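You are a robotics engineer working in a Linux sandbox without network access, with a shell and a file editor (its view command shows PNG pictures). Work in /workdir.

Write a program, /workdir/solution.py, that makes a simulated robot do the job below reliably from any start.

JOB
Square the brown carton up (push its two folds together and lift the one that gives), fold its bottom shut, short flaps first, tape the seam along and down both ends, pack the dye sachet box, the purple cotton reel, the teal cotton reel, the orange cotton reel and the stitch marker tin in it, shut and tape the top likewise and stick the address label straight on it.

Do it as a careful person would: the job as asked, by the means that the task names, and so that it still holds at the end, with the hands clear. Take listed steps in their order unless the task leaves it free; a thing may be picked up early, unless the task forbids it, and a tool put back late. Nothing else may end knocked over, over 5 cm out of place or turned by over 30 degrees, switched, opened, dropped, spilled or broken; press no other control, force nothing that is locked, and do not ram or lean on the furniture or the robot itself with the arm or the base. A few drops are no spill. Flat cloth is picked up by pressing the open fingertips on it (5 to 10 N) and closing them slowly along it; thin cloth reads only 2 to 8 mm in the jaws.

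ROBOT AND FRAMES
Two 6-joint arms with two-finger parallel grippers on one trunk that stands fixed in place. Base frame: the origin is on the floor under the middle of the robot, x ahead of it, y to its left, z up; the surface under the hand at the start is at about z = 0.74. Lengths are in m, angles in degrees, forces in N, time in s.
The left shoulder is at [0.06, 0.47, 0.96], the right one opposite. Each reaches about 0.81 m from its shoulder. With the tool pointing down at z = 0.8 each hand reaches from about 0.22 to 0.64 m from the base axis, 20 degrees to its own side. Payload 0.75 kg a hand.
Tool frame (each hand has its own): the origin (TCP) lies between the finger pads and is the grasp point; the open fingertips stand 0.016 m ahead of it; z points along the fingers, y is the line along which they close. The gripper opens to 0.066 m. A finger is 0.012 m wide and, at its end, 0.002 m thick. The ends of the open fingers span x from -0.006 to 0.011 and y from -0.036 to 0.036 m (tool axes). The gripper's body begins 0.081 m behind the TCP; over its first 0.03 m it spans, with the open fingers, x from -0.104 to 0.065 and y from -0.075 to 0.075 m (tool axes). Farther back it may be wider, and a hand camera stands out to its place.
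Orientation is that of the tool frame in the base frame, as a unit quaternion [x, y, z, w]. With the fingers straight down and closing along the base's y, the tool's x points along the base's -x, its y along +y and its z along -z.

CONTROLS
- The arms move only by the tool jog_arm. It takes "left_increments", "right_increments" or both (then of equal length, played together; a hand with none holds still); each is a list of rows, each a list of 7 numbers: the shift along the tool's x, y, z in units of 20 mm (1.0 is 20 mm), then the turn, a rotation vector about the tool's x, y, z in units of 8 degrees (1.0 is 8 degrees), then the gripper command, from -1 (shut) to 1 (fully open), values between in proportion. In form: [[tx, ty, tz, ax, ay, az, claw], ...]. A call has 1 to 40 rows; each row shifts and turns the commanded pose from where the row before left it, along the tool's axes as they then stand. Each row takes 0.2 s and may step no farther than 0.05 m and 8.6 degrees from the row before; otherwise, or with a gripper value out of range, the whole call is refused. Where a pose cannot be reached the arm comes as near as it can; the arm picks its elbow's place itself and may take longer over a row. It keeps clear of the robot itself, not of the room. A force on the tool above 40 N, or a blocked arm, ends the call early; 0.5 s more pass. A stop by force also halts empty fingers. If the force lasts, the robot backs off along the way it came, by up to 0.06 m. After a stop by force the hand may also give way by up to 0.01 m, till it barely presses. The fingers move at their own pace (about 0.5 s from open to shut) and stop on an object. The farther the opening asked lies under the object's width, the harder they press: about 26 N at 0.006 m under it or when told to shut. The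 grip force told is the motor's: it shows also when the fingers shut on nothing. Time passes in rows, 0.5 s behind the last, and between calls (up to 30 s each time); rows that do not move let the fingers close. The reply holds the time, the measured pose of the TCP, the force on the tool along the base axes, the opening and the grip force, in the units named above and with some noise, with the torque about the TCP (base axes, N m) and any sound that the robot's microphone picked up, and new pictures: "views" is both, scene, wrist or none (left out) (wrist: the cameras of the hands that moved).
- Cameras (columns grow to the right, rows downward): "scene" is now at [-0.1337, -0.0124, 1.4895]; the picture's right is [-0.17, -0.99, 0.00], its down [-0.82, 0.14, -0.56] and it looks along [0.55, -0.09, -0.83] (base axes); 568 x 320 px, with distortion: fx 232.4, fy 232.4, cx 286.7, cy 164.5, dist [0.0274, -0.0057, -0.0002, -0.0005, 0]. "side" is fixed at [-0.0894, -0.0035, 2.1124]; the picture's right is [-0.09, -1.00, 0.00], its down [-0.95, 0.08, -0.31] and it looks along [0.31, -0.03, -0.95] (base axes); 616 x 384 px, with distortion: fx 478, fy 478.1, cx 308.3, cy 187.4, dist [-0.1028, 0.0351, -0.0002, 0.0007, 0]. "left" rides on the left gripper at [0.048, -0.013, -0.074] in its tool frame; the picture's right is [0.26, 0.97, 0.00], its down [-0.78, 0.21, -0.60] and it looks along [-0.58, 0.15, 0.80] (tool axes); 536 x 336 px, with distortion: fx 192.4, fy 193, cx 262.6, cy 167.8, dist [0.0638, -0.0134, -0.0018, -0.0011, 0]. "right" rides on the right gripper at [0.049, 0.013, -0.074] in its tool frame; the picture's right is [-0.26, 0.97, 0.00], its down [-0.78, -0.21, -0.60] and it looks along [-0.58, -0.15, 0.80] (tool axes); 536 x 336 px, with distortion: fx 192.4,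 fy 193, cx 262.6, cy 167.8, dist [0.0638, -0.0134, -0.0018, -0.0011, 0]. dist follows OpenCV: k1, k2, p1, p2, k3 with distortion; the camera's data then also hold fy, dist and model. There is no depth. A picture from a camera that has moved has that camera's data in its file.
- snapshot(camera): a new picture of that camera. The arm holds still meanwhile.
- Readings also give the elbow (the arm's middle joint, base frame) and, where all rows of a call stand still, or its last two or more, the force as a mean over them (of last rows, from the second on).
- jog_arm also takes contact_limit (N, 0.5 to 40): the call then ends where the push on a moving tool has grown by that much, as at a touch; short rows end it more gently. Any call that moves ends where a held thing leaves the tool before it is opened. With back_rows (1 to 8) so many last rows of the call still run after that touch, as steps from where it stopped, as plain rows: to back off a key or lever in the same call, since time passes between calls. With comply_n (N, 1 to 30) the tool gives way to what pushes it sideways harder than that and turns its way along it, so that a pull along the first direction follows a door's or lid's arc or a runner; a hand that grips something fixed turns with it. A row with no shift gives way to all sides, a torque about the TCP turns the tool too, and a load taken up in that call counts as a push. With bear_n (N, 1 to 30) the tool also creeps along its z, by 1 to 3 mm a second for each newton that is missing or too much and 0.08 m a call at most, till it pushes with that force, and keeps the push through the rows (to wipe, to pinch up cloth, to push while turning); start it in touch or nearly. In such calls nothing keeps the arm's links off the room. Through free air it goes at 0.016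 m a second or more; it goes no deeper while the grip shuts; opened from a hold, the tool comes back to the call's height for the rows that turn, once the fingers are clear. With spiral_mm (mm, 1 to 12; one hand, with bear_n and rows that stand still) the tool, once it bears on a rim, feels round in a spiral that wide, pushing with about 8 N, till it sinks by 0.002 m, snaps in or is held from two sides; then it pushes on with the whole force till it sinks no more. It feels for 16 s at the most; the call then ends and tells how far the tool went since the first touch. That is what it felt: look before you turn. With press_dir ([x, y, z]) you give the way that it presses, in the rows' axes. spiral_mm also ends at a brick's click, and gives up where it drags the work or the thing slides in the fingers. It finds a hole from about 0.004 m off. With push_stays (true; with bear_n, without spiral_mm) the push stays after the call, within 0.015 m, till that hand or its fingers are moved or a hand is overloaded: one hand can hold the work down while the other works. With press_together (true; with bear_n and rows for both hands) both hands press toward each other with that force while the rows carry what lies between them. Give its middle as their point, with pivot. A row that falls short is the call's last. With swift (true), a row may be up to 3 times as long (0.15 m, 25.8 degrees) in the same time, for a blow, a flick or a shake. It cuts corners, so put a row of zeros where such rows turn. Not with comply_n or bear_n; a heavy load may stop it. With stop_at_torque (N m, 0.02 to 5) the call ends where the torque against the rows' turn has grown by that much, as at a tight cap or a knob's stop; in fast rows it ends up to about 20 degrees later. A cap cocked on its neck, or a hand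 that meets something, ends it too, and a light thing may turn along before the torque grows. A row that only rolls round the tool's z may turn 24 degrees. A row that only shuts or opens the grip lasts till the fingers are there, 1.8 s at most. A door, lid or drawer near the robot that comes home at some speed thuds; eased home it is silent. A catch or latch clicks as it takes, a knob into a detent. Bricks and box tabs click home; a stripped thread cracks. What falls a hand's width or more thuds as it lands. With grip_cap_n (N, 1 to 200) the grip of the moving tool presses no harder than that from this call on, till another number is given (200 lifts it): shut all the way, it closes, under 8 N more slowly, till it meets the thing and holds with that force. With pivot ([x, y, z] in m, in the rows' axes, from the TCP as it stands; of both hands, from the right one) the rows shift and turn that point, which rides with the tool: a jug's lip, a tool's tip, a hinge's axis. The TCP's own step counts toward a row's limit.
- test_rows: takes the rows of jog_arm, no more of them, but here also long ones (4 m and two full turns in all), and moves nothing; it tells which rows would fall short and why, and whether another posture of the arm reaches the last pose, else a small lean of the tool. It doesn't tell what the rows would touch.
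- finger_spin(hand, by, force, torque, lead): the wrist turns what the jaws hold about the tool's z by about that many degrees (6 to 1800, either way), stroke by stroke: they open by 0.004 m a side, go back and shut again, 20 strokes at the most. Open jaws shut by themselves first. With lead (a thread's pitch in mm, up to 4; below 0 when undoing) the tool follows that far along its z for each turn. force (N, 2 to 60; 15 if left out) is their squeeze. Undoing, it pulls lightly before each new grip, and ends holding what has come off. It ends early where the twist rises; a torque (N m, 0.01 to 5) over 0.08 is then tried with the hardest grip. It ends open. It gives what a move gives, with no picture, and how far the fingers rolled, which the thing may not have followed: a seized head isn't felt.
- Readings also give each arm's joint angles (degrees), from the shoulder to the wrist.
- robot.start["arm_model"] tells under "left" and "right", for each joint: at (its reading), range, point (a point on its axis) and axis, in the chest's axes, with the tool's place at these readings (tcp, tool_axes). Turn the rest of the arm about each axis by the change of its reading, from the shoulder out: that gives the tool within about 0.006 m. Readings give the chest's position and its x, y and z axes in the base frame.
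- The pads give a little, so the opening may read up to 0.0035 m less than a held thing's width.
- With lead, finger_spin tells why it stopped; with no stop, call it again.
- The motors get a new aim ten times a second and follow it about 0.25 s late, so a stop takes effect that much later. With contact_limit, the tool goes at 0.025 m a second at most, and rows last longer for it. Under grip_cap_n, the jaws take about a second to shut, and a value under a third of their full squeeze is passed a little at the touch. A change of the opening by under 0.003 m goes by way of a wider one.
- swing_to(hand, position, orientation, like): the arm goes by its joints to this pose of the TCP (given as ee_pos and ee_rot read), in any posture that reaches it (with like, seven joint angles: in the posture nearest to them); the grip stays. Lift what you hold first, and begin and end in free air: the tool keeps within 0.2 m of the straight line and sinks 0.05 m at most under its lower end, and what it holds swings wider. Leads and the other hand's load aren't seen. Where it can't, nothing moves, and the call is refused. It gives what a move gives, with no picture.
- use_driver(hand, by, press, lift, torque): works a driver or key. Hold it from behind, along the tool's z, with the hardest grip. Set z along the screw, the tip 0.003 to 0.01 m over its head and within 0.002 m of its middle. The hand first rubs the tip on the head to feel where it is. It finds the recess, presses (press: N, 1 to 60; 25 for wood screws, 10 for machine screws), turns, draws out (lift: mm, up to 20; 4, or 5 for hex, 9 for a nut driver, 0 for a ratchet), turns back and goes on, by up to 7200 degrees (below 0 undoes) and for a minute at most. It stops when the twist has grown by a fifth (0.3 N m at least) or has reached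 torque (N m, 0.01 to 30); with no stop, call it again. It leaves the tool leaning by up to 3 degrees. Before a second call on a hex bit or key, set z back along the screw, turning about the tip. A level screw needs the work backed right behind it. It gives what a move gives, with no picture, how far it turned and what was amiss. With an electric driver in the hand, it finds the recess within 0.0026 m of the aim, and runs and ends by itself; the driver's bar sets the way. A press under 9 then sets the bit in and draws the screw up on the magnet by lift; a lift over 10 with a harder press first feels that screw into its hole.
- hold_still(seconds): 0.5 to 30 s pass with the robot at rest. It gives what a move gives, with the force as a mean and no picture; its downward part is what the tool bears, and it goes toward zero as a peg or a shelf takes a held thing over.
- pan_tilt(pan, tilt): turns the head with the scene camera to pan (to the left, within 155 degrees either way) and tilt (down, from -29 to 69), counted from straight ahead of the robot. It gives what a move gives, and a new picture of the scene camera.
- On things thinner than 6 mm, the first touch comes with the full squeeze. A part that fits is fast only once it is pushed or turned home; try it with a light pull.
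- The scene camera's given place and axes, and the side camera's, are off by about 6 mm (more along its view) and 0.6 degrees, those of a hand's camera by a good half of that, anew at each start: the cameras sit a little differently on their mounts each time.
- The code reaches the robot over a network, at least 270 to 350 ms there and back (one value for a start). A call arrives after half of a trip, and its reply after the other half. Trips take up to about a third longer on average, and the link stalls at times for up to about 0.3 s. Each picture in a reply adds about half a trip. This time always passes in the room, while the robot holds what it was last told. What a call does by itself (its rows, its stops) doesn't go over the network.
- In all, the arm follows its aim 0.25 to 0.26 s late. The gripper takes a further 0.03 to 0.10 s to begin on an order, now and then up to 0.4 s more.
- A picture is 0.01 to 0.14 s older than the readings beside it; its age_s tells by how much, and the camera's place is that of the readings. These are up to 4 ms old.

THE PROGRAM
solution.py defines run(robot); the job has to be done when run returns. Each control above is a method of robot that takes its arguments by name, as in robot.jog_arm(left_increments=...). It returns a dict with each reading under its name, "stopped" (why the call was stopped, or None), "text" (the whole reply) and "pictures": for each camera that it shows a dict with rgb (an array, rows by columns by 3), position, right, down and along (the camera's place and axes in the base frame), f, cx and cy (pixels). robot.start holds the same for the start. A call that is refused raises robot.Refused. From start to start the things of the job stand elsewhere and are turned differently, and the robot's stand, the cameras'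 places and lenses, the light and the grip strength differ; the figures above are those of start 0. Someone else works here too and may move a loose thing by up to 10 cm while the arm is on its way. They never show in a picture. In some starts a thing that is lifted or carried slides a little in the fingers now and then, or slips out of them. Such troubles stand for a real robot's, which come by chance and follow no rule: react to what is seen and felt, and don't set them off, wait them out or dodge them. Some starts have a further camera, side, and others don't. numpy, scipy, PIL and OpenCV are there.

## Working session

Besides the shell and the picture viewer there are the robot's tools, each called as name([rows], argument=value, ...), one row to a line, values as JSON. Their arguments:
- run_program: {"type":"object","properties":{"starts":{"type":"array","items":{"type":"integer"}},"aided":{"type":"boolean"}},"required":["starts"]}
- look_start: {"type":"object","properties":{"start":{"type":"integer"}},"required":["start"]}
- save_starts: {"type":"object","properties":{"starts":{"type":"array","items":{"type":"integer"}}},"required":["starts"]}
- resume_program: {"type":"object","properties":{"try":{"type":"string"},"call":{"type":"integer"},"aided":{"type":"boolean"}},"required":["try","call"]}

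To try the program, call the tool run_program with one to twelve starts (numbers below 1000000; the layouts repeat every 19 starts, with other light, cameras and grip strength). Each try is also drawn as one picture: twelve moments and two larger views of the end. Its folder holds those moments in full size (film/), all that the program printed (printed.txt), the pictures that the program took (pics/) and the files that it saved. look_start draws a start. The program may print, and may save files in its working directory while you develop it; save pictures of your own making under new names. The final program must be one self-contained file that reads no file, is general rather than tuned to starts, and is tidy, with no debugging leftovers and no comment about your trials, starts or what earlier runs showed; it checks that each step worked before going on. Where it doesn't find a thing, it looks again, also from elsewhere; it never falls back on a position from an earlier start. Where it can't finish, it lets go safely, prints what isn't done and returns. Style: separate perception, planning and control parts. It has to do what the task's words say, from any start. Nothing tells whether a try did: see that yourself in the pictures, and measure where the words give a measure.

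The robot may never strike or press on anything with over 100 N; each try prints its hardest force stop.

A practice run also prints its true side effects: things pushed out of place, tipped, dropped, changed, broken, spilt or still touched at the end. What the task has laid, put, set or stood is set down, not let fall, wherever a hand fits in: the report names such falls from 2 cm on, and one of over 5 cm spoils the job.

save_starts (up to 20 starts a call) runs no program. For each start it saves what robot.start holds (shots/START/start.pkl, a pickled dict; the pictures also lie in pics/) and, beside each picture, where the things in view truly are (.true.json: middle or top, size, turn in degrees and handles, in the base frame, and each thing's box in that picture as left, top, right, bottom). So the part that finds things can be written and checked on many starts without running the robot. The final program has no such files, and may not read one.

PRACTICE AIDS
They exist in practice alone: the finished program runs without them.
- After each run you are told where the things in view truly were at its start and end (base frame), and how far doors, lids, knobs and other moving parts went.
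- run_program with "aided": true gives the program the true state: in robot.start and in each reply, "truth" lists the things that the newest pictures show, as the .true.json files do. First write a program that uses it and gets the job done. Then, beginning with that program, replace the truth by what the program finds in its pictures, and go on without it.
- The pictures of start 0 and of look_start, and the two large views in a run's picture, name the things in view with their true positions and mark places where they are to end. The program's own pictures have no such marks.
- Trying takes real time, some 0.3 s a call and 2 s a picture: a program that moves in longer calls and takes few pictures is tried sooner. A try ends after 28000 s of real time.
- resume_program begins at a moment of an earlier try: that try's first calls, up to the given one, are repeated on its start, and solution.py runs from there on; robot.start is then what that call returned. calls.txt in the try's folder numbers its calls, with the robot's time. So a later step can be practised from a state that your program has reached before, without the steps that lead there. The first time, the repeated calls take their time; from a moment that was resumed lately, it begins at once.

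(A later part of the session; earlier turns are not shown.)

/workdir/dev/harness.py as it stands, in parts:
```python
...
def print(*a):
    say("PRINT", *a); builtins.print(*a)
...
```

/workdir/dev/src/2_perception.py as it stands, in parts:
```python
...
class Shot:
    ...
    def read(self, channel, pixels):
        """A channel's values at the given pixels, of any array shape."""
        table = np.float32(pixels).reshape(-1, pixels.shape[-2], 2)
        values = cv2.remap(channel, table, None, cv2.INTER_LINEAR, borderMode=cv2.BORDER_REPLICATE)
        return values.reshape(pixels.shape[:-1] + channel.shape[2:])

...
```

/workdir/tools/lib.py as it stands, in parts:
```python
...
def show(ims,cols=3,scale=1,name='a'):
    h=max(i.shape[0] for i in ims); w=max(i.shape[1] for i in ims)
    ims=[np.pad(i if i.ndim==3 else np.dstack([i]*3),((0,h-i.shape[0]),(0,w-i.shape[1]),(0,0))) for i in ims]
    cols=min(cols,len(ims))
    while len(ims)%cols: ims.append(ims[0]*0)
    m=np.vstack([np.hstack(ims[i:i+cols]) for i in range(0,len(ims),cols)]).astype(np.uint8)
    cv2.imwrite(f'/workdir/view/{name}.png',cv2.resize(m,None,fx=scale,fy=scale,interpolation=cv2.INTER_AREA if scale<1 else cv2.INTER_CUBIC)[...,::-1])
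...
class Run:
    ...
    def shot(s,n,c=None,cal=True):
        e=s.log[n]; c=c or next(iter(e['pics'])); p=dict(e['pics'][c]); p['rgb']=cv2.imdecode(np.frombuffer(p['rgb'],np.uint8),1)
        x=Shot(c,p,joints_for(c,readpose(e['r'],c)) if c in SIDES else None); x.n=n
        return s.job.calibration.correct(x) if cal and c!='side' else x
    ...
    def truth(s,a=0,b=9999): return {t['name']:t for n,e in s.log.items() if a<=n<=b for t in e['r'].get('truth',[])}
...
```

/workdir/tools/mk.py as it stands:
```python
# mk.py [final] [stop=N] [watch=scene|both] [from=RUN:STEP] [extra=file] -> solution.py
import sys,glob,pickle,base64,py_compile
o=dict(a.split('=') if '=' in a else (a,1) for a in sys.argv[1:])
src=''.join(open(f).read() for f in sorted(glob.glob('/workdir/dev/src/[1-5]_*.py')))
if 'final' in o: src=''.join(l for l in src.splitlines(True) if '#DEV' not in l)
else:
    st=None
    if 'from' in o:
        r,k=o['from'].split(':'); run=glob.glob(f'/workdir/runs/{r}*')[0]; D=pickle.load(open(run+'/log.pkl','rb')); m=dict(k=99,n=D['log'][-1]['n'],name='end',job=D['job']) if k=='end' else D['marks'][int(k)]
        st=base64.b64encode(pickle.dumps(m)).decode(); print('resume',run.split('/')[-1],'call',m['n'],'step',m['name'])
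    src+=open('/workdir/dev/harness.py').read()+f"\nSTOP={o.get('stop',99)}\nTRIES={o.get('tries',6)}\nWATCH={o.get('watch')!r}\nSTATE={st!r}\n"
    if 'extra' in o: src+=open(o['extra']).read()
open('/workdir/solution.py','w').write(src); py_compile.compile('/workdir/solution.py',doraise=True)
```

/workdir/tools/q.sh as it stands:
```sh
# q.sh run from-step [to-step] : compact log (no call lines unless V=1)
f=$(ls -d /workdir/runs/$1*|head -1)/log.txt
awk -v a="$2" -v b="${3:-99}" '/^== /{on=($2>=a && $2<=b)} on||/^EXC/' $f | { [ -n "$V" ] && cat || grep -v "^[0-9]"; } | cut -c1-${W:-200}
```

resume_program(try="091_start17", call=238, aided=true)

```text
start 17: the program ran to its end; ended at 1562 s after 508 calls; force stops 0; side effects: dye box was dropped, not set down; cop purple was dropped, not set down; cop teal was dropped, not set down; cop orange was dropped, not set down; marker tin was dropped, not set down; dye sachet box was let fall 11 cm into its place; picture: runs/100_start17/film.png
truly, at the start (base frame, m): brown carton middle [0.375, -0.176, 0.742], turned -87.0 degrees; dye sachet box middle [0.454, 0.089, 0.755], turned 164.0 degrees; brown carton inside top [0.33, -0.179, 0.818], turned -87.0 degrees; purple cotton reel middle [0.359, 0.183, 0.761], turned 49.0 degrees; teal cotton reel middle [0.449, 0.201, 0.761], turned -4.0 degrees; orange cotton reel middle [0.566, 0.244, 0.761], turned 87.0 degrees; stitch marker tin middle [0.347, 0.038, 0.753], turned -125.0 degrees; address label middle [0.588, 0.122, 0.815], turned -110.0 degrees; brown carton left wall middle [0.373, -0.141, 0.748], turned to 2.0 degrees (shut 90.0, open 0.0); brown carton left bottom flap middle [0.288, -0.146, 0.748], turned to 0.0 degrees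 (shut 90.0, open 0.0); brown carton front bottom flap middle [0.286, -0.181, 0.742], turned to 0.0 degrees (shut 90.0, open 0.0); brown carton left top flap middle [0.458, -0.136, 0.748], turned to 0.0 degrees (shut 90.0, open 0.0); brown carton front top flap middle [0.464, -0.171, 0.742], turned to 0.0 degrees (shut 90.0, open 0.0); label feeder middle [0.613, 0.113, 0.777], turned -110.0 degrees; brown carton back wall middle [0.384, -0.326, 0.751], turned to 178.0 degrees (shut 90.0, open 0.0); brown carton back bottom flap middle [0.295, -0.331, 0.751], turned to 0.0 degrees (shut 90.0, open 0.0)
truly, at the end (base frame, m): brown carton middle [0.395, 0.007, 0.792], turned -90.0 degrees; dye sachet box middle [0.285, 0.034, 0.762], turned 1.0 degrees; brown carton inside top [0.319, 0.008, 0.748], turned -90.0 degrees; purple cotton reel middle [0.275, -0.023, 0.77], turned 7.0 degrees; teal cotton reel middle [0.33, -0.018, 0.77], turned -24.0 degrees; orange cotton reel middle [0.363, 0.029, 0.767], turned 136.0 degrees; stitch marker tin middle [0.295, 0.003, 0.797], turned -84.0 degrees; address label middle [0.588, 0.122, 0.815], turned -110.0 degrees; brown carton right top flap middle [0.318, -0.107, 0.877], turned to 0.9 degrees (shut 90.0, open 0.0); brown carton back top flap middle [0.218, 0.002, 0.873], turned to -37.7 degrees (shut 90.0, open 0.0); brown carton front top flap middle [0.418, 0.007, 0.874], turned to -36.2 degrees (shut 90.0, open 0.0); brown carton left top flap middle [0.319, 0.117, 0.877], turned to -1.0 degrees (shut 90.0, open 0.0); brown carton back wall middle [0.242, 0.002, 0.792], turned to 92.6 degrees (shut 90.0, open 0.0); brown carton right wall middle [0.318, -0.107, 0.792], turned to 87.4 degrees (shut 90.0, open 0.0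); brown carton left wall middle [0.319, 0.116, 0.792], turned to 87.4 degrees (shut 90.0, open 0.0); brown carton right bottom flap middle [0.317, -0.069, 0.746], turned to 90.0 degrees (shut 90.0, open 0.0)
truly, parts that move: brown carton left wall turns from 90 (shut) to 0 (open) degrees: 2 at the start, 2 to 135 on the way, 87.4 at the end; brown carton left bottom flap turns from 90 (shut) to 0 (open) degrees: 0 at the start, 0 to 172 on the way, 90 at the end; brown carton front bottom flap turns from 90 (shut) to 0 (open) degrees: 0 at the start, -1.3 to 90.7 on the way, 90.3 at the end; brown carton left top flap turns from 90 (shut) to 0 (open) degrees: 0 at the start, -3.2 to 1.2 on the way, -1 at the end; brown carton front top flap turns from 90 (shut) to 0 (open) degrees: 0 at the start, -73.8 to 2.4 on the way, -36.2 at the end; brown carton back wall turns from 90 (shut) to 0 (open) degrees: 178 at the start, 45 to 178 on the way, 92.6 at the end; brown carton back bottom flap turns from 90 (shut) to 0 (open) degrees: 0 at the start, -0.3 to 90.7 on the way, 90.2 at the end; brown carton back top flap turns from 90 (shut) to 0 (open) degrees: 0 at the start, -76.4 to 3.7 on the way, -37.7 at the end
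Trying again: injected drop.
The dye sachet box has slipped from the fingers.
Trying again: injected drop.
The purple cotton reel has slipped from the fingers.
The purple cotton reel has fallen into the carton, and cannot be set down afresh.
Trying again: injected drop.
The teal cotton reel has slipped from the fingers.
Trying again: injected drop.
The orange cotton reel has slipped from the fingers.
Trying again: injected drop.
The stitch marker tin has slipped from the fingers.
Trying again: the stitch marker tin is nowhere to be seen.
Trying again: the stitch marker tin is nowhere to be seen.
Trying again: the stitch marker tin is nowhere to be seen.
Trying again: the stitch marker tin is nowhere to be seen.
```

```bash
cd /workdir && tools/q.sh 100 7 | grep -v "lane\|confirm in\|TEXT heard\|>> roller\|before in\|None\|TRUE\|snap\|injected\|_sd\|slipped from\|^    [a-z ]* (\[" | cut -c1-150
```

```text
== 7 pack the dye sachet box (call 238)
   pick dye sachet box -16 1.9 left
DROP [('dye sa', [-16, -39, 24], 17)]
   carton [0.3243 0.0053 0.792 ] -90.8 92.5 [-36.   1. -37.   0.]
      level 0.006 0.58 True
   inside dye sachet box (array([-0.007, -0.032, -0.046]), np.float32(0.58))
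      take out room 0.0052
   pick purple cotton reel 12 2.5 left
   pick dye sachet box -16 2.5 left
    [('dye sa', [-27, -40, 22], 10)]
== 8 pack the purple cotton reel (call 337)
   pick purple cotton reel -20 4 left
DROP [('dye sa', [-27, -40, 22], 10), ('purple', [26, -49, 31], 77)]
   carton [0.3244 0.0051 0.792 ] -90.6 92.4 [-35.   1. -37.   0.]
      level 0.006 0.36 True
      level 0.035 0.21 False
   inside purple cotton reel (array([ 0.024, -0.042, -0.046]), np.float32(0.36))
      take out room -0.003
PRINT The purple cotton reel has fallen into the carton, and cannot be set down afresh.
== 9 pack the teal cotton reel (call 389)
   pick teal cotton reel -10 4.0 left
DROP [('dye sa', [-28, -40, 22], 9), ('purple', [28, -49, 31], 80), ('teal c', [23, 6, 31], 82)]
   carton [0.3241 0.005  0.792 ] -90.8 92.6 [-35.   1. -37.   0.]
      level 0.006 0.22 True
      level 0.035 0.16 False
      level 0.047 0.15 False
   inside teal cotton reel (array([ 0.021,  0.011, -0.046]), np.float32(0.22))
      take out room 0.0036
   pick teal cotton reel -10 4 left
   lying 42 4
    [('teal c', [22, 12, 30], 84)]
== 10 pack the orange cotton reel (call 473)
   pick orange cotton reel -20 4 left
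DROP [('dye sa', [-28, -40, 22], 8), ('purple', [29, -49, 30], 82), ('teal c', [23, 12, 30], 84), ('orange', [-22, 30, 27], 6)]
   carton [0.3243 0.0048 0.792 ] -90.8 92.7 [-35.   2. -37.   0.]
      level 0.006 0.72 True
      level 0.035 0.45 False
      level 0.047 0.41 False
   inside orange cotton reel (array([-0.02 ,  0.036, -0.046]), np.float32(0.72))
      take out room 0.0045
   pick orange cotton reel -20 4 left
    [('orange', [-25, 38, 27], 7)]
== 11 pack the stitch marker tin (call 558)
   pick stitch marker tin -12 4 left
DROP [('dye sa', [-29, -40, 22], 8), ('purple', [28, -49, 30], 81), ('teal c', [23, 6, 30], 83), ('orange', [-25, 38, 27], 7), ('stitch', [2, -29, 57]
   carton [0.3242 0.0047 0.792 ] -90.7 92.4 [-35.   2. -37.   0.]
      level 0.006 0.02 True
      level 0.035 0.22 False
      level 0.047 0.21 False
   inside stitch marker tin False
PRINT Trying again: the stitch marker tin is nowhere to be seen.
   @ take_stock:2153 seek_missing:2173
   carton [0.3242 0.0046 0.792 ] -90.8 92.5 [-35.   2. -37.   0.]
      level 0.006 0.02 True
      level 0.035 0.24 False
      level 0.047 0.2 False
   inside stitch marker tin False
PRINT Trying again: the stitch marker tin is nowhere to be seen.
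   @ take_stock:2153 seek_missing:2173
   carton [0.3243 0.0047 0.792 ] -90.7 92.5 [-35.   2. -37.   0.]
      level 0.006 0.02 True
      level 0.035 0.23 False
      level 0.047 0.19 False
   inside stitch marker tin False
PRINT Trying again: the stitch marker tin is nowhere to be seen.
   @ take_stock:2153 seek_missing:2173
   carton [0.3245 0.0048 0.792 ] -90.7 92.4 [-35.   2. -37.   0.]
      level 0.006 0.02 True
      level 0.035 0.23 False
      level 0.047 0.19 False
   inside stitch marker tin False
PRINT Trying again: the stitch marker tin is nowhere to be seen.
   @ take_stock:2153 seek_missing:2173
   carton [0.324  0.0046 0.792 ] -90.9 92.7 [-35.   2. -38.   0.]
      level 0.006 0.03 True
      level 0.035 0.23 False
      level 0.047 0.2 False
   inside stitch marker tin False
EXC Failure the stitch marker tin is nowhere to be seen @ take_stock:2153 seek_missing:2173
```

```bash
cd /workdir && python3 - <<'EOF'
exec(open('/workdir/tools/lib.py').read())
R=Run('100')
ns=[n for n,e in R.log.items() if e['name']=='snapshot' and 'take_out' in str(e['where'])][8:10]
print(ns, R.truth(ns[0],ns[1])['stitch marker tin'])
ims=[cv2.resize(R.shot(n).rgb[90:250,180:360],None,fx=2.5,fy=2.5,interpolation=cv2.INTER_CUBIC) for n in ns]
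show(ims,3)
EOF
grep -h "DROP stitch" runs/094*/log.txt | awk '{print $(NF-2)}' | tr '\n' ' '
```

```text
[608, 610] {'name': 'stitch marker tin', 'centre': [0.295, 0.003, 0.797], 'size': [0.049, 0.049, 0.026], 'yaw': -84.0, 'tilt': 141, 'foot_top_z': [0.768, 0.827]}
0, 16, 0, 0, 0, 0, 0, 0, 
```

View /workdir/view/a.png

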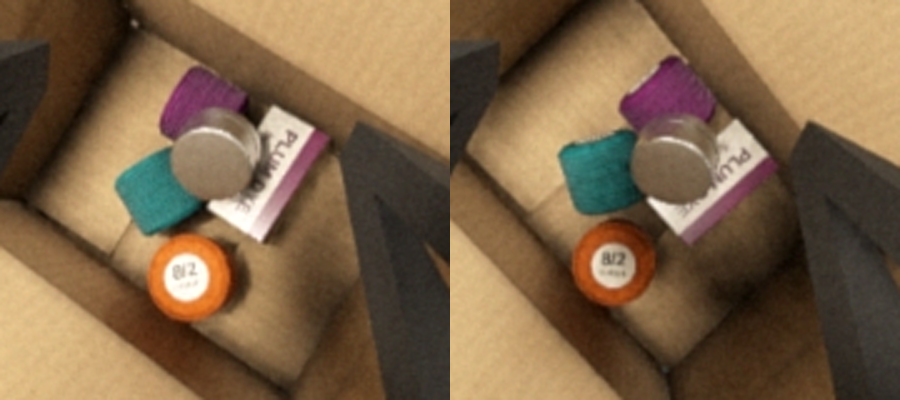

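```bash
cd /workdir; cp -r dev/src dev/src_old4; python3 tools/mk.py
```

```text
(no output)
```

run_program(starts=[108,111,99,114,115,116,119,120], aided=true)

```text
start 108: the program ran to its end; ended at 1238 s after 514 calls; force stops 0; side effects: none; picture: runs/101_start108/film.png
truly, at the start (base frame, m): brown carton middle [0.336, -0.261, 0.742], turned -90.0 degrees; dye sachet box middle [0.304, 0.121, 0.755], turned 20.0 degrees; brown carton inside top [0.291, -0.261, 0.818], turned -90.0 degrees; purple cotton reel middle [0.333, -0.08, 0.761], turned 81.0 degrees; teal cotton reel middle [0.295, 0.229, 0.761], turned -146.0 degrees; orange cotton reel middle [0.408, 0.098, 0.761], turned 88.0 degrees; stitch marker tin middle [0.255, -0.018, 0.753], turned -139.0 degrees; address label middle [0.476, -0.028, 0.815], turned -83.0 degrees; leaflet middle [0.629, -0.369, 0.873], turned -91.0 degrees; brown carton front top flap middle [0.424, -0.261, 0.742], turned to 0.0 degrees (shut 90.0, open 0.0); brown carton left top flap middle [0.421, -0.226, 0.748], turned to 0.0 degrees (shut 90.0, open 0.0); brown carton back top flap middle [0.424, -0.411, 0.751], turned to 0.0 degrees (shut 90.0, open 0.0); brown carton left wall middle [0.336, -0.226, 0.748], turned to 2.0 degrees (shut 90.0, open 0.0); brown carton back wall middle [0.335, -0.411, 0.751], turned to 178.0 degrees (shut 90.0, open 0.0); label feeder middle [0.502, -0.025, 0.777], turned -83.0 degrees; brown carton left bottom flap middle [0.251, -0.225, 0.748], turned to 0.0 degrees (shut 90.0, open 0.0)
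truly, at the end (base frame, m): brown carton middle [0.419, -0.152, 0.792], turned -40.0 degrees; dye sachet box middle [0.33, -0.223, 0.761], turned 51.0 degrees; brown carton inside top [0.37, -0.211, 0.748], turned -40.0 degrees; purple cotton reel middle [0.362, -0.263, 0.767], turned 42.0 degrees; teal cotton reel middle [0.397, -0.215, 0.767], turned -105.0 degrees; orange cotton reel middle [0.383, -0.164, 0.767], turned -143.0 degrees; stitch marker tin middle [0.39, -0.185, 0.801], turned 45.0 degrees; address label middle [0.394, -0.187, 0.845], turned -127.0 degrees; red tape gun middle [0.374, -0.696, 0.769], turned 13.0 degrees; brown carton back top flap middle [0.351, -0.245, 0.843], turned to 90.7 degrees (shut 90.0, open 0.0); brown carton back wall middle [0.326, -0.275, 0.792], turned to 92.5 degrees (shut 90.0, open 0.0); brown carton right top flap middle [0.429, -0.262, 0.83], turned to 103.5 degrees (shut 90.0, open 0.0); brown carton right wall middle [0.459, -0.285, 0.792], turned to 87.5 degrees (shut 90.0, open 0.0)
truly, parts that move: brown carton front top flap turns from 90 (shut) to 0 (open) degrees: 0 at the start, -76.2 to 90.7 on the way, 90.7 at the end; brown carton left top flap turns from 90 (shut) to 0 (open) degrees: 0 at the start, 0 to 172 on the way, 103.6 at the end; brown carton back top flap turns from 90 (shut) to 0 (open) degrees: 0 at the start, -75.5 to 90.7 on the way, 90.7 at the end; brown carton left wall turns from 90 (shut) to 0 (open) degrees: 2 at the start, 2 to 135 on the way, 87.5 at the end; brown carton back wall turns from 90 (shut) to 0 (open) degrees: 178 at the start, 45 to 178 on the way, 92.5 at the end; brown carton left bottom flap turns from 90 (shut) to 0 (open) degrees: 0 at the start, 0 to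 172 on the way, 89.8 at the end; brown carton front bottom flap turns from 90 (shut) to 0 (open) degrees: 0 at the start, 0 to 90.7 on the way, 90.1 at the end; brown carton back bottom flap turns from 90 (shut) to 0 (open) degrees: 0 at the start, 0 to 90.7 on the way, 90.1 at the end
Trying again: the carton is not where it was.

start 111: the program ran to its end; ended at 866 s after 334 calls; force stops 0; side effects: none; picture: runs/101_start111/film.png
truly, at the start (base frame, m): brown carton middle [0.343, -0.254, 0.742], turned -86.0 degrees; dye sachet box middle [0.274, 0.121, 0.755], turned -52.0 degrees; brown carton inside top [0.299, -0.257, 0.818], turned -86.0 degrees; purple cotton reel middle [0.356, -0.051, 0.761], turned 141.0 degrees; teal cotton reel middle [0.42, 0.211, 0.761], turned 5.0 degrees; orange cotton reel middle [0.364, 0.099, 0.761], turned 16.0 degrees; stitch marker tin middle [0.263, -0.082, 0.753], turned 171.0 degrees; address label middle [0.525, -0.014, 0.815], turned -74.0 degrees; brown carton back wall middle [0.353, -0.404, 0.751], turned to 178.0 degrees (shut 90.0, open 0.0); brown carton back top flap middle [0.442, -0.398, 0.751], turned to 0.0 degrees (shut 90.0, open 0.0); leaflet middle [0.61, -0.329, 0.873], turned -86.0 degrees; brown carton left wall middle [0.341, -0.219, 0.748], turned to 2.0 degrees (shut 90.0, open 0.0); label feeder middle [0.55, -0.007, 0.777], turned -74.0 degrees; brown carton front top flap middle [0.432, -0.248, 0.742], turned to 0.0 degrees (shut 90.0, open 0.0); brown carton left top flap middle [0.426, -0.213, 0.748], turned to 0.0 degrees (shut 90.0, open 0.0); brown carton back bottom flap middle [0.264, -0.409, 0.751], turned to 0.0 degrees (shut 90.0, open 0.0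)
truly, at the end (base frame, m): brown carton middle [0.384, -0.037, 0.866], turned -40.0 degrees; dye sachet box middle [0.484, 0.156, 0.755], turned 44.0 degrees; brown carton inside top [0.334, -0.095, 0.822], turned -40.0 degrees; purple cotton reel middle [0.572, 0.217, 0.761], turned 171.0 degrees; teal cotton reel middle [0.42, 0.211, 0.761], turned 5.0 degrees; orange cotton reel middle [0.573, 0.123, 0.761], turned 31.0 degrees; stitch marker tin middle [0.333, 0.203, 0.753], turned -98.0 degrees; address label middle [0.525, -0.014, 0.815], turned -74.0 degrees; brown carton front top flap middle [0.366, -0.058, 0.943], turned to 46.9 degrees (shut 90.0, open 0.0); brown carton left top flap middle [0.28, -0.048, 0.904], turned to 104.7 degrees (shut 90.0, open 0.0); brown carton left wall middle [0.251, -0.025, 0.866], turned to 87.8 degrees (shut 90.0, open 0.0); brown carton back top flap middle [0.306, -0.137, 0.944], turned to 45.5 degrees (shut 90.0, open 0.0); brown carton right top flap middle [0.392, -0.147, 0.904], turned to 104.7 degrees (shut 90.0, open 0.0); brown carton back wall middle [0.288, -0.157, 0.866], turned to 92.2 degrees (shut 90.0, open 0.0); brown carton left bottom flap middle [0.251, -0.025, 0.782], turned to 0.0 degrees (shut 90.0, open 0.0); brown carton front bottom flap middle [0.383, -0.037, 0.778], turned to 0.7 degrees (shut 90.0, open 0.0)
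truly, parts that move: brown carton back wall turns from 90 (shut) to 0 (open) degrees: 178 at the start, 45 to 178 on the way, 92.2 at the end; brown carton back top flap turns from 90 (shut) to 0 (open) degrees: 0 at the start, -1.5 to 90.1 on the way, 45.5 at the end; brown carton left wall turns from 90 (shut) to 0 (open) degrees: 2 at the start, 2 to 135 on the way, 87.8 at the end; brown carton front top flap turns from 90 (shut) to 0 (open) degrees: 0 at the start, -1.5 to 90.9 on the way, 46.9 at the end; brown carton left top flap turns from 90 (shut) to 0 (open) degrees: 0 at the start, 0 to 172 on the way, 104.7 at the end; brown carton back bottom flap turns from 90 (shut) to 0 (open) degrees: 0 at the start, -0.1 to 0.9 on the way, 0.9 at the end; brown carton front bottom flap turns from 90 (shut) to 0 (open) degrees: 0 at the start, 0 to 1.3 on the way, 0.7 at the end; brown carton left bottom flap turns from 90 (shut) to 0 (open) degrees: 0 at the start, 0 to 0 on the way, 0 at the end
  return _methods._mean(a, axis=axis, dtype=dtype,
  ret = um.true_divide(
Trying again: the carton is not to be seen as it should be.
Trying again: the tape gun is nowhere to be seen.
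Trying again: a pose was out of reach.
Trying again: a pose was out of reach.
Trying again: a pose was out of reach.
Trying again: a pose was out of reach.

start 99: the program ran to its end; ended at 2019 s after 810 calls; force stops 0; side effects: none; picture: runs/101_start99/film.png
truly, at the start (base frame, m): brown carton middle [0.337, -0.215, 0.742], turned -73.0 degrees; dye sachet box middle [0.397, 0.239, 0.755], turned -101.0 degrees; brown carton inside top [0.294, -0.227, 0.818], turned -73.0 degrees; purple cotton reel middle [0.323, -0.002, 0.761], turned -87.0 degrees; teal cotton reel middle [0.276, 0.072, 0.761], turned -81.0 degrees; orange cotton reel middle [0.405, 0.013, 0.761], turned -78.0 degrees; stitch marker tin middle [0.485, 0.241, 0.753], turned 11.0 degrees; address label middle [0.497, 0.077, 0.815], turned -97.0 degrees; brown carton left wall middle [0.327, -0.181, 0.748], turned to 2.0 degrees (shut 90.0, open 0.0); brown carton left top flap middle [0.408, -0.157, 0.748], turned to 0.0 degrees (shut 90.0, open 0.0); brown carton left bottom flap middle [0.245, -0.205, 0.748], turned to 0.0 degrees (shut 90.0, open 0.0); brown carton front top flap middle [0.422, -0.189, 0.742], turned to 0.0 degrees (shut 90.0, open 0.0); brown carton front bottom flap middle [0.251, -0.24, 0.742], turned to 0.0 degrees (shut 90.0, open 0.0); brown carton back wall middle [0.379, -0.358, 0.751], turned to 178.0 degrees (shut 90.0, open 0.0); brown carton back top flap middle [0.465, -0.333, 0.751], turned to 0.0 degrees (shut 90.0, open 0.0); brown carton back bottom flap middle [0.294, -0.384, 0.751], turned to 0.0 degrees (shut 90.0, open 0.0)
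truly, at the end (base frame, m): brown carton middle [0.42, -0.068, 0.792], turned -30.0 degrees; dye sachet box middle [0.342, -0.152, 0.761], turned -123.0 degrees; brown carton inside top [0.381, -0.135, 0.748], turned -30.0 degrees; purple cotton reel middle [0.376, -0.187, 0.766], turned -118.0 degrees; teal cotton reel middle [0.406, -0.136, 0.766], turned -52.0 degrees; orange cotton reel middle [0.389, -0.081, 0.767], turned -17.0 degrees; stitch marker tin middle [0.397, -0.105, 0.801], turned 100.0 degrees; address label middle [0.497, 0.077, 0.815], turned -97.0 degrees; brown carton left wall middle [0.287, -0.08, 0.792], turned to 87.7 degrees (shut 90.0, open 0.0); brown carton right wall middle [0.48, -0.193, 0.792], turned to 87.7 degrees (shut 90.0, open 0.0); brown carton right top flap middle [0.448, -0.175, 0.83], turned to 103.5 degrees (shut 90.0, open 0.0); brown carton left top flap middle [0.32, -0.097, 0.83], turned to 104.4 degrees (shut 90.0, open 0.0); brown carton back top flap middle [0.367, -0.171, 0.843], turned to 90.4 degrees (shut 90.0, open 0.0); brown carton left bottom flap middle [0.321, -0.098, 0.745], turned to 89.7 degrees (shut 90.0, open 0.0); brown carton front top flap middle [0.401, -0.101, 0.843], turned to 90.7 degrees (shut 90.0, open 0.0); leaflet middle [0.688, -0.302, 0.873], turned -90.0 degrees
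truly, parts that move: brown carton left wall turns from 90 (shut) to 0 (open) degrees: 2 at the start, 2 to 135 on the way, 87.7 at the end; brown carton left top flap turns from 90 (shut) to 0 (open) degrees: 0 at the start, 0 to 172 on the way, 104.4 at the end; brown carton left bottom flap turns from 90 (shut) to 0 (open) degrees: 0 at the start, 0 to 172 on the way, 89.7 at the end; brown carton front top flap turns from 90 (shut) to 0 (open) degrees: 0 at the start, -67.6 to 90.7 on the way, 90.7 at the end; brown carton front bottom flap turns from 90 (shut) to 0 (open) degrees: 0 at the start, 0 to 90.7 on the way, 90 at the end; brown carton back wall turns from 90 (shut) to 0 (open) degrees: 178 at the start, 45 to 178 on the way, 92.3 at the end; brown carton back top flap turns from 90 (shut) to 0 (open) degrees: 0 at the start, -75.7 to 90.7 on the way, 90.4 at the end; brown carton back bottom flap turns from 90 (shut) to 0 (open) degrees: 0 at the start, 0 to 90.7 on the way, 90 at the end
Trying again: the dye sachet box is not where it was.
Trying again: the tape does not run along the seam and down both ends.
Trying again: the tape does not run along the seam and down both ends.
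Trying again: the tape does not run along the seam and down both ends.
Trying again: the tape does not run along the seam and down both ends.
Trying again: the tape does not run along the seam and down both ends.

start 114: the program ran to its end; ended at 1212 s after 491 calls; force stops 0; side effects: none; picture: runs/101_start114/film.png
truly, at the start (base frame, m): brown carton middle [0.423, -0.14, 0.742], turned -93.0 degrees; dye sachet box middle [0.375, 0.277, 0.755], turned 152.0 degrees; brown carton inside top [0.378, -0.138, 0.818], turned -93.0 degrees; purple cotton reel middle [0.33, 0.113, 0.761], turned -58.0 degrees; teal cotton reel middle [0.291, 0.198, 0.761], turned 88.0 degrees; orange cotton reel middle [0.391, 0.032, 0.761], turned 100.0 degrees; stitch marker tin middle [0.533, 0.047, 0.753], turned 99.0 degrees; address label middle [0.478, 0.156, 0.815], turned -92.0 degrees; brown carton left bottom flap middle [0.34, -0.1, 0.748], turned to 0.0 degrees (shut 90.0, open 0.0); brown carton front bottom flap middle [0.334, -0.135, 0.742], turned to 0.0 degrees (shut 90.0, open 0.0); brown carton left wall middle [0.425, -0.105, 0.748], turned to 2.0 degrees (shut 90.0, open 0.0); brown carton back bottom flap middle [0.326, -0.285, 0.751], turned to 0.0 degrees (shut 90.0, open 0.0); label feeder middle [0.504, 0.155, 0.777], turned -92.0 degrees; brown carton back wall middle [0.415, -0.29, 0.751], turned to 178.0 degrees (shut 90.0, open 0.0); brown carton left top flap middle [0.51, -0.11, 0.748], turned to 0.0 degrees (shut 90.0, open 0.0); brown carton front top flap middle [0.512, -0.145, 0.742], turned to 0.0 degrees (shut 90.0, open 0.0)
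truly, at the end (base frame, m): brown carton middle [0.403, -0.041, 0.792], turned -34.0 degrees; brown carton inside top [0.36, -0.105, 0.748], turned -34.0 degrees; purple cotton reel middle [0.36, -0.143, 0.766], turned -64.0 degrees; teal cotton reel middle [0.388, -0.103, 0.767], turned 149.0 degrees; orange cotton reel middle [0.368, -0.05, 0.767], turned -171.0 degrees; stitch marker tin middle [0.379, -0.078, 0.801], turned 170.0 degrees; address label middle [0.378, -0.079, 0.845], turned -124.0 degrees; red tape gun middle [0.505, -0.591, 0.769], turned 8.0 degrees
truly, parts that move: brown carton left bottom flap turns from 90 (shut) to 0 (open) degrees: 0 at the start, 0 to 172 on the way, 89.7 at the end; brown carton front bottom flap turns from 90 (shut) to 0 (open) degrees: 0 at the start, -1 to 90.7 on the way, 90.1 at the end; brown carton left wall turns from 90 (shut) to 0 (open) degrees: 2 at the start, 2 to 135 on the way, 87.4 at the end; brown carton back bottom flap turns from 90 (shut) to 0 (open) degrees: 0 at the start, 0 to 90.7 on the way, 90.1 at the end; brown carton back wall turns from 90 (shut) to 0 (open) degrees: 178 at the start, 45 to 178 on the way, 92.6 at the end; brown carton left top flap turns from 90 (shut) to 0 (open) degrees: 0 at the start, 0 to 172 on the way, 103.7 at the end; brown carton front top flap turns from 90 (shut) to 0 (open) degrees: 0 at the start, -74.3 to 90.7 on the way, 90.7 at the end; brown carton back top flap turns from 90 (shut) to 0 (open) degrees: 0 at the start, -77.9 to 90.7 on the way, 90.5 at the end

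start 115: the program ran to its end; ended at 674 s after 333 calls; force stops 6, the hardest at 40 N; side effects: none; picture: runs/101_start115/film.png
truly, at the start (base frame, m): brown carton middle [0.309, -0.041, 0.742], turned -99.0 degrees; dye sachet box middle [0.361, 0.315, 0.755], turned 94.0 degrees; brown carton inside top [0.265, -0.034, 0.818], turned -99.0 degrees; purple cotton reel middle [0.276, 0.151, 0.761], turned -111.0 degrees; teal cotton reel middle [0.248, 0.369, 0.761], turned 143.0 degrees; orange cotton reel middle [0.364, 0.137, 0.761], turned 84.0 degrees; stitch marker tin middle [0.268, 0.247, 0.753], turned 105.0 degrees; address label middle [0.476, 0.234, 0.815], turned -94.0 degrees; brown carton left wall middle [0.315, -0.006, 0.748], turned to 2.0 degrees (shut 90.0, open 0.0); brown carton left bottom flap middle [0.231, 0.007, 0.748], turned to 0.0 degrees (shut 90.0, open 0.0); brown carton front bottom flap middle [0.222, -0.028, 0.742], turned to 0.0 degrees (shut 90.0, open 0.0); brown carton left top flap middle [0.399, -0.019, 0.748], turned to 0.0 degrees (shut 90.0, open 0.0); brown carton front top flap middle [0.397, -0.054, 0.742], turned to 0.0 degrees (shut 90.0, open 0.0); brown carton back wall middle [0.287, -0.189, 0.751], turned to 178.0 degrees (shut 90.0, open 0.0); brown carton back bottom flap middle [0.199, -0.176, 0.751], turned to 0.0 degrees (shut 90.0, open 0.0); label feeder middle [0.502, 0.232, 0.777], turned -94.0 degrees
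truly, at the end (base frame, m): brown carton middle [0.323, 0.04, 0.742], turned -90.0 degrees; dye sachet box middle [0.389, 0.333, 0.755], turned 135.0 degrees; brown carton inside top [0.278, 0.04, 0.818], turned -90.0 degrees; purple cotton reel middle [0.492, 0.352, 0.761], turned -141.0 degrees; teal cotton reel middle [0.248, 0.369, 0.761], turned 143.0 degrees; orange cotton reel middle [0.327, 0.424, 0.761], turned 114.0 degrees; stitch marker tin middle [0.581, 0.354, 0.753], turned -179.0 degrees; address label middle [0.476, 0.234, 0.815], turned -94.0 degrees; brown carton right wall middle [0.322, -0.145, 0.746], turned to 2.9 degrees (shut 90.0, open 0.0); brown carton left wall middle [0.323, 0.075, 0.749], turned to 2.9 degrees (shut 90.0, open 0.0); brown carton back wall middle [0.322, -0.11, 0.753], turned to 177.1 degrees (shut 90.0, open 0.0); brown carton right bottom flap middle [0.237, -0.145, 0.746], turned to 0.0 degrees (shut 90.0, open 0.0); brown carton right top flap middle [0.407, -0.146, 0.746], turned to 0.0 degrees (shut 90.0, open 0.0); brown carton left top flap middle [0.408, 0.075, 0.749], turned to 0.3 degrees (shut 90.0, open 0.0); brown carton left bottom flap middle [0.238, 0.076, 0.749], turned to 0.2 degrees (shut 90.0, open 0.0); brown carton back bottom flap middle [0.233, -0.109, 0.753], turned to 0.0 degrees (shut 90.0, open 0.0)
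truly, parts that move: brown carton left wall turns from 90 (shut) to 0 (open) degrees: 2 at the start, 2 to 19.3 on the way, 2.9 at the end; brown carton left bottom flap turns from 90 (shut) to 0 (open) degrees: 0 at the start, 0 to 0.3 on the way, 0.2 at the end; brown carton front bottom flap turns from 90 (shut) to 0 (open) degrees: 0 at the start, 0 to 0.1 on the way, 0.1 at the end; brown carton left top flap turns from 90 (shut) to 0 (open) degrees: 0 at the start, 0 to 1.3 on the way, 0.3 at the end; brown carton front top flap turns from 90 (shut) to 0 (open) degrees: 0 at the start, -0.7 to 0.2 on the way, 0.1 at the end; brown carton back wall turns from 90 (shut) to 0 (open) degrees: 178 at the start, 160.7 to 178 on the way, 177.1 at the end; brown carton back bottom flap turns from 90 (shut) to 0 (open) degrees: 0 at the start, 0 to 0 on the way, 0 at the end; brown carton back top flap turns from 90 (shut) to 0 (open) degrees: 0 at the start, 0 to 0 on the way, 0 at the end
Trying again: stopped in row 6 (left hand): the force on the tool passed its limit at 40 N (the readings are from after the stop).
Trying again: stopped in row 31 (right hand): the force on the tool passed its limit at 40 N (the readings are from after the stop).
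Trying again: stopped in row 6 (left hand): the force on the tool passed its limit at 40 N (the readings are from after the stop).
Trying again: stopped in row 6 (left hand): the force on the tool passed its limit at 40 N (the readings are from after the stop).
Trying again: stopped in row 8 (left hand): the force on the tool passed its limit at 40 N (the readings are from after the stop).

start 116: the program ran to its end; ended at 664 s after 245 calls; force stops 0; side effects: none; picture: runs/101_start116/film.png
truly, at the start (base frame, m): brown carton middle [0.374, -0.109, 0.742], turned -89.0 degrees; dye sachet box middle [0.275, 0.239, 0.755], turned -164.0 degrees; brown carton inside top [0.329, -0.109, 0.818], turned -89.0 degrees; purple cotton reel middle [0.298, 0.109, 0.761], turned 97.0 degrees; teal cotton reel middle [0.398, 0.306, 0.761], turned -82.0 degrees; orange cotton reel middle [0.381, 0.105, 0.761], turned -106.0 degrees; stitch marker tin middle [0.467, 0.058, 0.753], turned 30.0 degrees; address label middle [0.462, 0.18, 0.815], turned -90.0 degrees; brown carton left wall middle [0.374, -0.073, 0.748], turned to 2.0 degrees (shut 90.0, open 0.0); brown carton left bottom flap middle [0.289, -0.074, 0.748], turned to 0.0 degrees (shut 90.0, open 0.0); brown carton front bottom flap middle [0.285, -0.109, 0.742], turned to 0.0 degrees (shut 90.0, open 0.0); label feeder middle [0.488, 0.18, 0.777], turned -90.0 degrees; brown carton left top flap middle [0.459, -0.073, 0.748], turned to 0.0 degrees (shut 90.0, open 0.0); brown carton front top flap middle [0.463, -0.108, 0.742], turned to 0.0 degrees (shut 90.0, open 0.0); brown carton back wall middle [0.375, -0.258, 0.751], turned to 178.0 degrees (shut 90.0, open 0.0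); brown carton back bottom flap middle [0.286, -0.259, 0.751], turned to 0.0 degrees (shut 90.0, open 0.0)
truly, at the end (base frame, m): brown carton middle [0.292, -0.164, 0.866], turned -38.0 degrees; dye sachet box middle [0.275, 0.239, 0.755], turned -164.0 degrees; brown carton inside top [0.34, -0.104, 0.911], turned -38.0 degrees; purple cotton reel middle [0.481, 0.296, 0.761], turned 52.0 degrees; teal cotton reel middle [0.398, 0.306, 0.761], turned -82.0 degrees; orange cotton reel middle [0.316, 0.358, 0.761], turned -166.0 degrees; stitch marker tin middle [0.378, 0.204, 0.753], turned 101.0 degrees; address label middle [0.462, 0.18, 0.815], turned -90.0 degrees; red tape gun middle [0.371, -0.506, 0.769], turned 10.0 degrees; brown carton back bottom flap middle [0.375, -0.07, 0.943], turned to 47.0 degrees (shut 90.0, open 0.0); brown carton left bottom flap middle [0.283, -0.061, 0.903], turned to 104.8 degrees (shut 90.0, open 0.0); brown carton left wall middle [0.255, -0.037, 0.866], turned to 87.3 degrees (shut 90.0, open 0.0); brown carton front bottom flap middle [0.309, -0.143, 0.944], turned to 45.7 degrees (shut 90.0, open 0.0); brown carton back wall middle [0.393, -0.048, 0.866], turned to 92.7 degrees (shut 90.0, open 0.0); brown carton right bottom flap middle [0.402, -0.152, 0.903], turned to 104.8 degrees (shut 90.0, open 0.0); brown carton left top flap middle [0.255, -0.037, 0.782], turned to 0.0 degrees (shut 90.0, open 0.0)
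truly, parts that move: brown carton left wall turns from 90 (shut) to 0 (open) degrees: 2 at the start, 2 to 135 on the way, 87.3 at the end; brown carton left bottom flap turns from 90 (shut) to 0 (open) degrees: 0 at the start, 0 to 172 on the way, 104.8 at the end; brown carton front bottom flap turns from 90 (shut) to 0 (open) degrees: 0 at the start, 0 to 90.7 on the way, 45.7 at the end; brown carton left top flap turns from 90 (shut) to 0 (open) degrees: 0 at the start, 0 to 0 on the way, 0 at the end; brown carton front top flap turns from 90 (shut) to 0 (open) degrees: 0 at the start, -0.5 to 0.6 on the way, 0.6 at the end; brown carton back wall turns from 90 (shut) to 0 (open) degrees: 178 at the start, 45 to 178 on the way, 92.7 at the end; brown carton back bottom flap turns from 90 (shut) to 0 (open) degrees: 0 at the start, 0 to 90.7 on the way, 47 at the end; brown carton back top flap turns from 90 (shut) to 0 (open) degrees: 0 at the start, 0 to 1.3 on the way, 0.9 at the end
Trying again: the tape gun is not where it was.
Trying again: the tape gun is not where it was.
Trying again: the tape gun is not where it was.
Trying again: the tape gun is not where it was.
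Trying again: the tape gun is not where it was.

start 119: the program ran to its end; ended at 878 s after 373 calls; force stops 0; side effects: none; picture: runs/101_start119/film.png
truly, at the start (base frame, m): dye sachet box middle [0.286, 0.185, 0.755], turned -95.0 degrees; brown carton inside top [0.222, -0.266, 0.818], turned -83.0 degrees; purple cotton reel middle [0.216, -0.069, 0.761], turned -74.0 degrees; teal cotton reel middle [0.415, -0.072, 0.761], turned 74.0 degrees; orange cotton reel middle [0.32, -0.032, 0.761], turned -102.0 degrees; stitch marker tin middle [0.341, 0.087, 0.753], turned 126.0 degrees; address label middle [0.45, 0.11, 0.815], turned -65.0 degrees; label feeder middle [0.473, 0.121, 0.777], turned -65.0 degrees; brown carton back wall middle [0.285, -0.409, 0.751], turned to 178.0 degrees (shut 90.0, open 0.0); brown carton back top flap middle [0.373, -0.398, 0.751], turned to 0.0 degrees (shut 90.0, open 0.0); brown carton front top flap middle [0.354, -0.249, 0.742], turned to 0.0 degrees (shut 90.0, open 0.0); brown carton back bottom flap middle [0.197, -0.42, 0.751], turned to 0.0 degrees (shut 90.0, open 0.0); brown carton left top flap middle [0.346, -0.215, 0.748], turned to 0.0 degrees (shut 90.0, open 0.0); brown carton left wall middle [0.261, -0.225, 0.748], turned to 2.0 degrees (shut 90.0, open 0.0); leaflet middle [0.602, -0.318, 0.873], turned -91.0 degrees; brown carton left bottom flap middle [0.177, -0.236, 0.748], turned to 0.0 degrees (shut 90.0, open 0.0)
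truly, at the end (base frame, m): brown carton middle [0.345, -0.067, 0.815], turned -92.0 degrees; dye sachet box middle [0.286, 0.185, 0.755], turned -95.0 degrees; brown carton inside top [0.27, -0.056, 0.769], turned -92.0 degrees; purple cotton reel middle [0.374, 0.21, 0.761], turned -119.0 degrees; teal cotton reel middle [0.567, 0.212, 0.761], turned 44.0 degrees; orange cotton reel middle [0.449, 0.225, 0.761], turned -118.0 degrees; stitch marker tin middle [0.302, -0.011, 0.753], turned 155.0 degrees; address label middle [0.45, 0.11, 0.815], turned -65.0 degrees; brown carton left wall middle [0.272, 0.044, 0.83], turned to 87.4 degrees (shut 90.0, open 0.0); brown carton left top flap middle [0.268, 0.03, 0.914], turned to 0.6 degrees (shut 90.0, open 0.0); label feeder middle [0.473, 0.121, 0.777], turned -65.0 degrees; brown carton left bottom flap middle [0.274, 0.013, 0.785], turned to 100.9 degrees (shut 90.0, open 0.0); brown carton front top flap middle [0.372, -0.08, 0.89], turned to -52.1 degrees (shut 90.0, open 0.0); brown carton front bottom flap middle [0.309, -0.057, 0.764], turned to 90.5 degrees (shut 90.0, open 0.0); brown carton back bottom flap middle [0.231, -0.06, 0.76], turned to 90.4 degrees (shut 90.0, open 0.0); brown carton back wall middle [0.191, -0.067, 0.809], turned to 92.6 degrees (shut 90.0, open 0.0)
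truly, parts that move: brown carton back wall turns from 90 (shut) to 0 (open) degrees: 178 at the start, 45 to 178 on the way, 92.6 at the end; brown carton back top flap turns from 90 (shut) to 0 (open) degrees: 0 at the start, -22 to 3.2 on the way, -18.1 at the end; brown carton front top flap turns from 90 (shut) to 0 (open) degrees: 0 at the start, -53.2 to 0.7 on the way, -52.1 at the end; brown carton back bottom flap turns from 90 (shut) to 0 (open) degrees: 0 at the start, 0 to 90.7 on the way, 90.4 at the end; brown carton left top flap turns from 90 (shut) to 0 (open) degrees: 0 at the start, -0.7 to 2.2 on the way, 0.6 at the end; brown carton left wall turns from 90 (shut) to 0 (open) degrees: 2 at the start, 2 to 135 on the way, 87.4 at the end; brown carton left bottom flap turns from 90 (shut) to 0 (open) degrees: 0 at the start, 0 to 172 on the way, 100.9 at the end; brown carton front bottom flap turns from 90 (shut) to 0 (open) degrees: 0 at the start, 0 to 90.7 on the way, 90.5 at the end
Trying again: the carton is not to be seen as it should be.
Trying again: the carton is not to be seen as it should be.
Trying again: the carton is not to be seen as it should be.
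Trying again: the carton is not where it was.
Trying again: the carton is not to be seen as it should be.

start 120: the program ran to its end; ended at 1171 s after 486 calls; force stops 0; side effects: none; picture: runs/101_start120/film.png
truly, at the start (base frame, m): brown carton middle [0.299, -0.168, 0.742], turned -92.0 degrees; dye sachet box middle [0.313, 0.285, 0.755], turned -116.0 degrees; brown carton inside top [0.254, -0.166, 0.818], turned -92.0 degrees; purple cotton reel middle [0.429, 0.284, 0.761], turned -66.0 degrees; teal cotton reel middle [0.257, 0.033, 0.761], turned 114.0 degrees; orange cotton reel middle [0.341, 0.02, 0.761], turned 35.0 degrees; stitch marker tin middle [0.298, 0.162, 0.753], turned 166.0 degrees; address label middle [0.47, 0.099, 0.815], turned -81.0 degrees; brown carton left top flap middle [0.385, -0.136, 0.748], turned to 0.0 degrees (shut 90.0, open 0.0); brown carton front top flap middle [0.387, -0.172, 0.742], turned to 0.0 degrees (shut 90.0, open 0.0); brown carton left wall middle [0.3, -0.133, 0.748], turned to 2.0 degrees (shut 90.0, open 0.0); leaflet middle [0.601, -0.2, 0.873], turned -86.0 degrees; brown carton back top flap middle [0.382, -0.321, 0.751], turned to 0.0 degrees (shut 90.0, open 0.0); brown carton left bottom flap middle [0.215, -0.13, 0.748], turned to 0.0 degrees (shut 90.0, open 0.0); brown carton front bottom flap middle [0.21, -0.165, 0.742], turned to 0.0 degrees (shut 90.0, open 0.0); brown carton back wall middle [0.293, -0.318, 0.751], turned to 178.0 degrees (shut 90.0, open 0.0)
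truly, at the end (base frame, m): brown carton middle [0.41, -0.118, 0.792], turned -43.0 degrees; dye sachet box middle [0.318, -0.183, 0.761], turned -134.0 degrees; brown carton inside top [0.358, -0.175, 0.748], turned -43.0 degrees; purple cotton reel middle [0.349, -0.225, 0.767], turned -123.0 degrees; teal cotton reel middle [0.384, -0.182, 0.767], turned 138.0 degrees; orange cotton reel middle [0.38, -0.131, 0.766], turned 131.0 degrees; stitch marker tin middle [0.383, -0.154, 0.801], turned -103.0 degrees; address label middle [0.381, -0.152, 0.845], turned -132.0 degrees; red tape gun middle [0.422, -0.591, 0.769], turned -3.0 degrees; brown carton back top flap middle [0.336, -0.207, 0.843], turned to 90.7 degrees (shut 90.0, open 0.0); brown carton right top flap middle [0.414, -0.229, 0.83], turned to 103.9 degrees (shut 90.0, open 0.0); brown carton back wall middle [0.31, -0.235, 0.792], turned to 92.5 degrees (shut 90.0, open 0.0)
truly, parts that move: brown carton left top flap turns from 90 (shut) to 0 (open) degrees: 0 at the start, 0 to 172 on the way, 104.2 at the end; brown carton front top flap turns from 90 (shut) to 0 (open) degrees: 0 at the start, -73.6 to 90.7 on the way, 90.7 at the end; brown carton left wall turns from 90 (shut) to 0 (open) degrees: 2 at the start, 2 to 135 on the way, 87.5 at the end; brown carton back top flap turns from 90 (shut) to 0 (open) degrees: 0 at the start, -77.2 to 90.7 on the way, 90.7 at the end; brown carton left bottom flap turns from 90 (shut) to 0 (open) degrees: 0 at the start, 0 to 172 on the way, 89.8 at the end; brown carton front bottom flap turns from 90 (shut) to 0 (open) degrees: 0 at the start, 0 to 90.7 on the way, 90.1 at the end; brown carton back wall turns from 90 (shut) to 0 (open) degrees: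 178 at the start, 45 to 178 on the way, 92.5 at the end; brown carton back bottom flap turns from 90 (shut) to 0 (open) degrees: 0 at the start, 0 to 90.7 on the way, 90.1 at the end
```

```bash
cd /workdir; tools/q.sh 101_start116 0 | grep -v "lane\|confirm in\|TEXT heard\|>> roller\|before in\|TRUE\|snap" | grep -i "gun\|PRINT\|EXC" | cut -c1-150 | head -24;  tools/q.sh 101_start111 0 | grep -v "lane\|TEXT heard\|>> roller\|before in\|TRUE\|snap" | grep -i -A1 "gun\|PRINT\|EXC\|==" | cut -c1-150 | head -60
```

```text
    tape gun ([0.367, -0.502], 12) 0.85
    tape gun ([0.369, -0.503], 10) 0.50
    tape gun ([0.385, -0.534], 10) 0.54
PRINT Trying again: the tape gun is not where it was.
   @ tape:2523 lay_tape:2529 take_gun:2468
    tape gun ([0.363, -0.494], 12) 0.72
    tape gun ([0.37, -0.503], 10) 0.52
    tape gun ([0.385, -0.534], 10) 0.54
PRINT Trying again: the tape gun is not where it was.
   @ tape:2523 lay_tape:2529 take_gun:2468
    tape gun ([0.363, -0.494], 12) 0.72
    tape gun ([0.37, -0.503], 10) 0.51
    tape gun ([0.385, -0.534], 10) 0.54
PRINT Trying again: the tape gun is not where it was.
   @ tape:2523 lay_tape:2529 take_gun:2468
    tape gun ([0.363, -0.494], 12) 0.72
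    tape gun ([0.37, -0.503], 10) 0.53
    tape gun ([0.385, -0.534], 10) 0.53
PRINT Trying again: the tape gun is not where it was.
   @ tape:2523 lay_tape:2529 take_gun:2468
    tape gun ([0.363, -0.494], 12) 0.72
    tape gun ([0.37, -0.503], 10) 0.51
    tape gun ([0.386, -0.534], 10) 0.54
PRINT Trying again: the tape gun is not where it was.
== 0 look round (call 0)
      confirm in 1.000 around 0.00 1442 1.00
--
    tape gun None nan
    purple cotton reel ([0.36, -0.047], 0) 0.86
--
    tape gun None nan
    tape gun None nan
    tape gun None nan
    tape gun None nan
    tape gun None nan
    tape gun None 0.00
    tape gun None 0.00
    tape gun None 0.00
    tape gun None 0.00
    tape gun None 0.00
   stations (array([ 0.3516, -0.2507]), -86) (array([ 0.335, -0.19 ]), -90) (array([0.31, 0.  ]), -90) (array([ 0.33 , -0.095]), -42) (array([ 0.34 , 
== 1 square the carton and stand it on its top (call 65)
   pick dye sachet box 0 4 left
--
PRINT Trying again: the carton is not to be seen as it should be.
   @ erect:2412 turn_over:2406 observe_carton:2220
--
    tape gun None nan
    tape gun None nan
    tape gun None nan
    tape gun None nan
    tape gun None nan
    tape gun None 0.00
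    tape gun None 0.00
    tape gun None 0.00
    tape gun None 0.00
    tape gun None 0.00
== 2 fold the bottom's short flaps (call 224)
      confirm in 0.993 around 0.14 229 0.91
--
== 3 fold the bottom's long flaps (call 239)
      confirm in 0.996 around 0.17 231 0.98
--
== 4 tape the bottom (call 251)
PRINT Trying again: the tape gun is nowhere to be seen.
   @ tape:2523 lay_tape:2529 take_gun:2462
      confirm in 0.995 around 0.15 247 0.98
--
    tape gun None nan
    tape gun None nan
    tape gun None nan
    TEXT right hand out of reach, approached as far as the arm can: row 11 (row 11: the arm would meet the robot's body; short by 0.012 m and 3.0 degr
PRINT Trying again: a pose was out of reach.
   @ take_stock:2153 seek_missing:2172 seek:2182
--
    tape gun None nan
    tape gun None nan
    tape gun None nan
    TEXT right hand out of reach, approached as far as the arm can: row 11 (row 11: the arm would meet the robot's body; short by 0.018 m and 5.0 degr
PRINT Trying again: a pose was out of reach.
   @ take_stock:2153 seek_missing:2172 seek:2182
--
    tape gun None nan
    tape gun None nan
```

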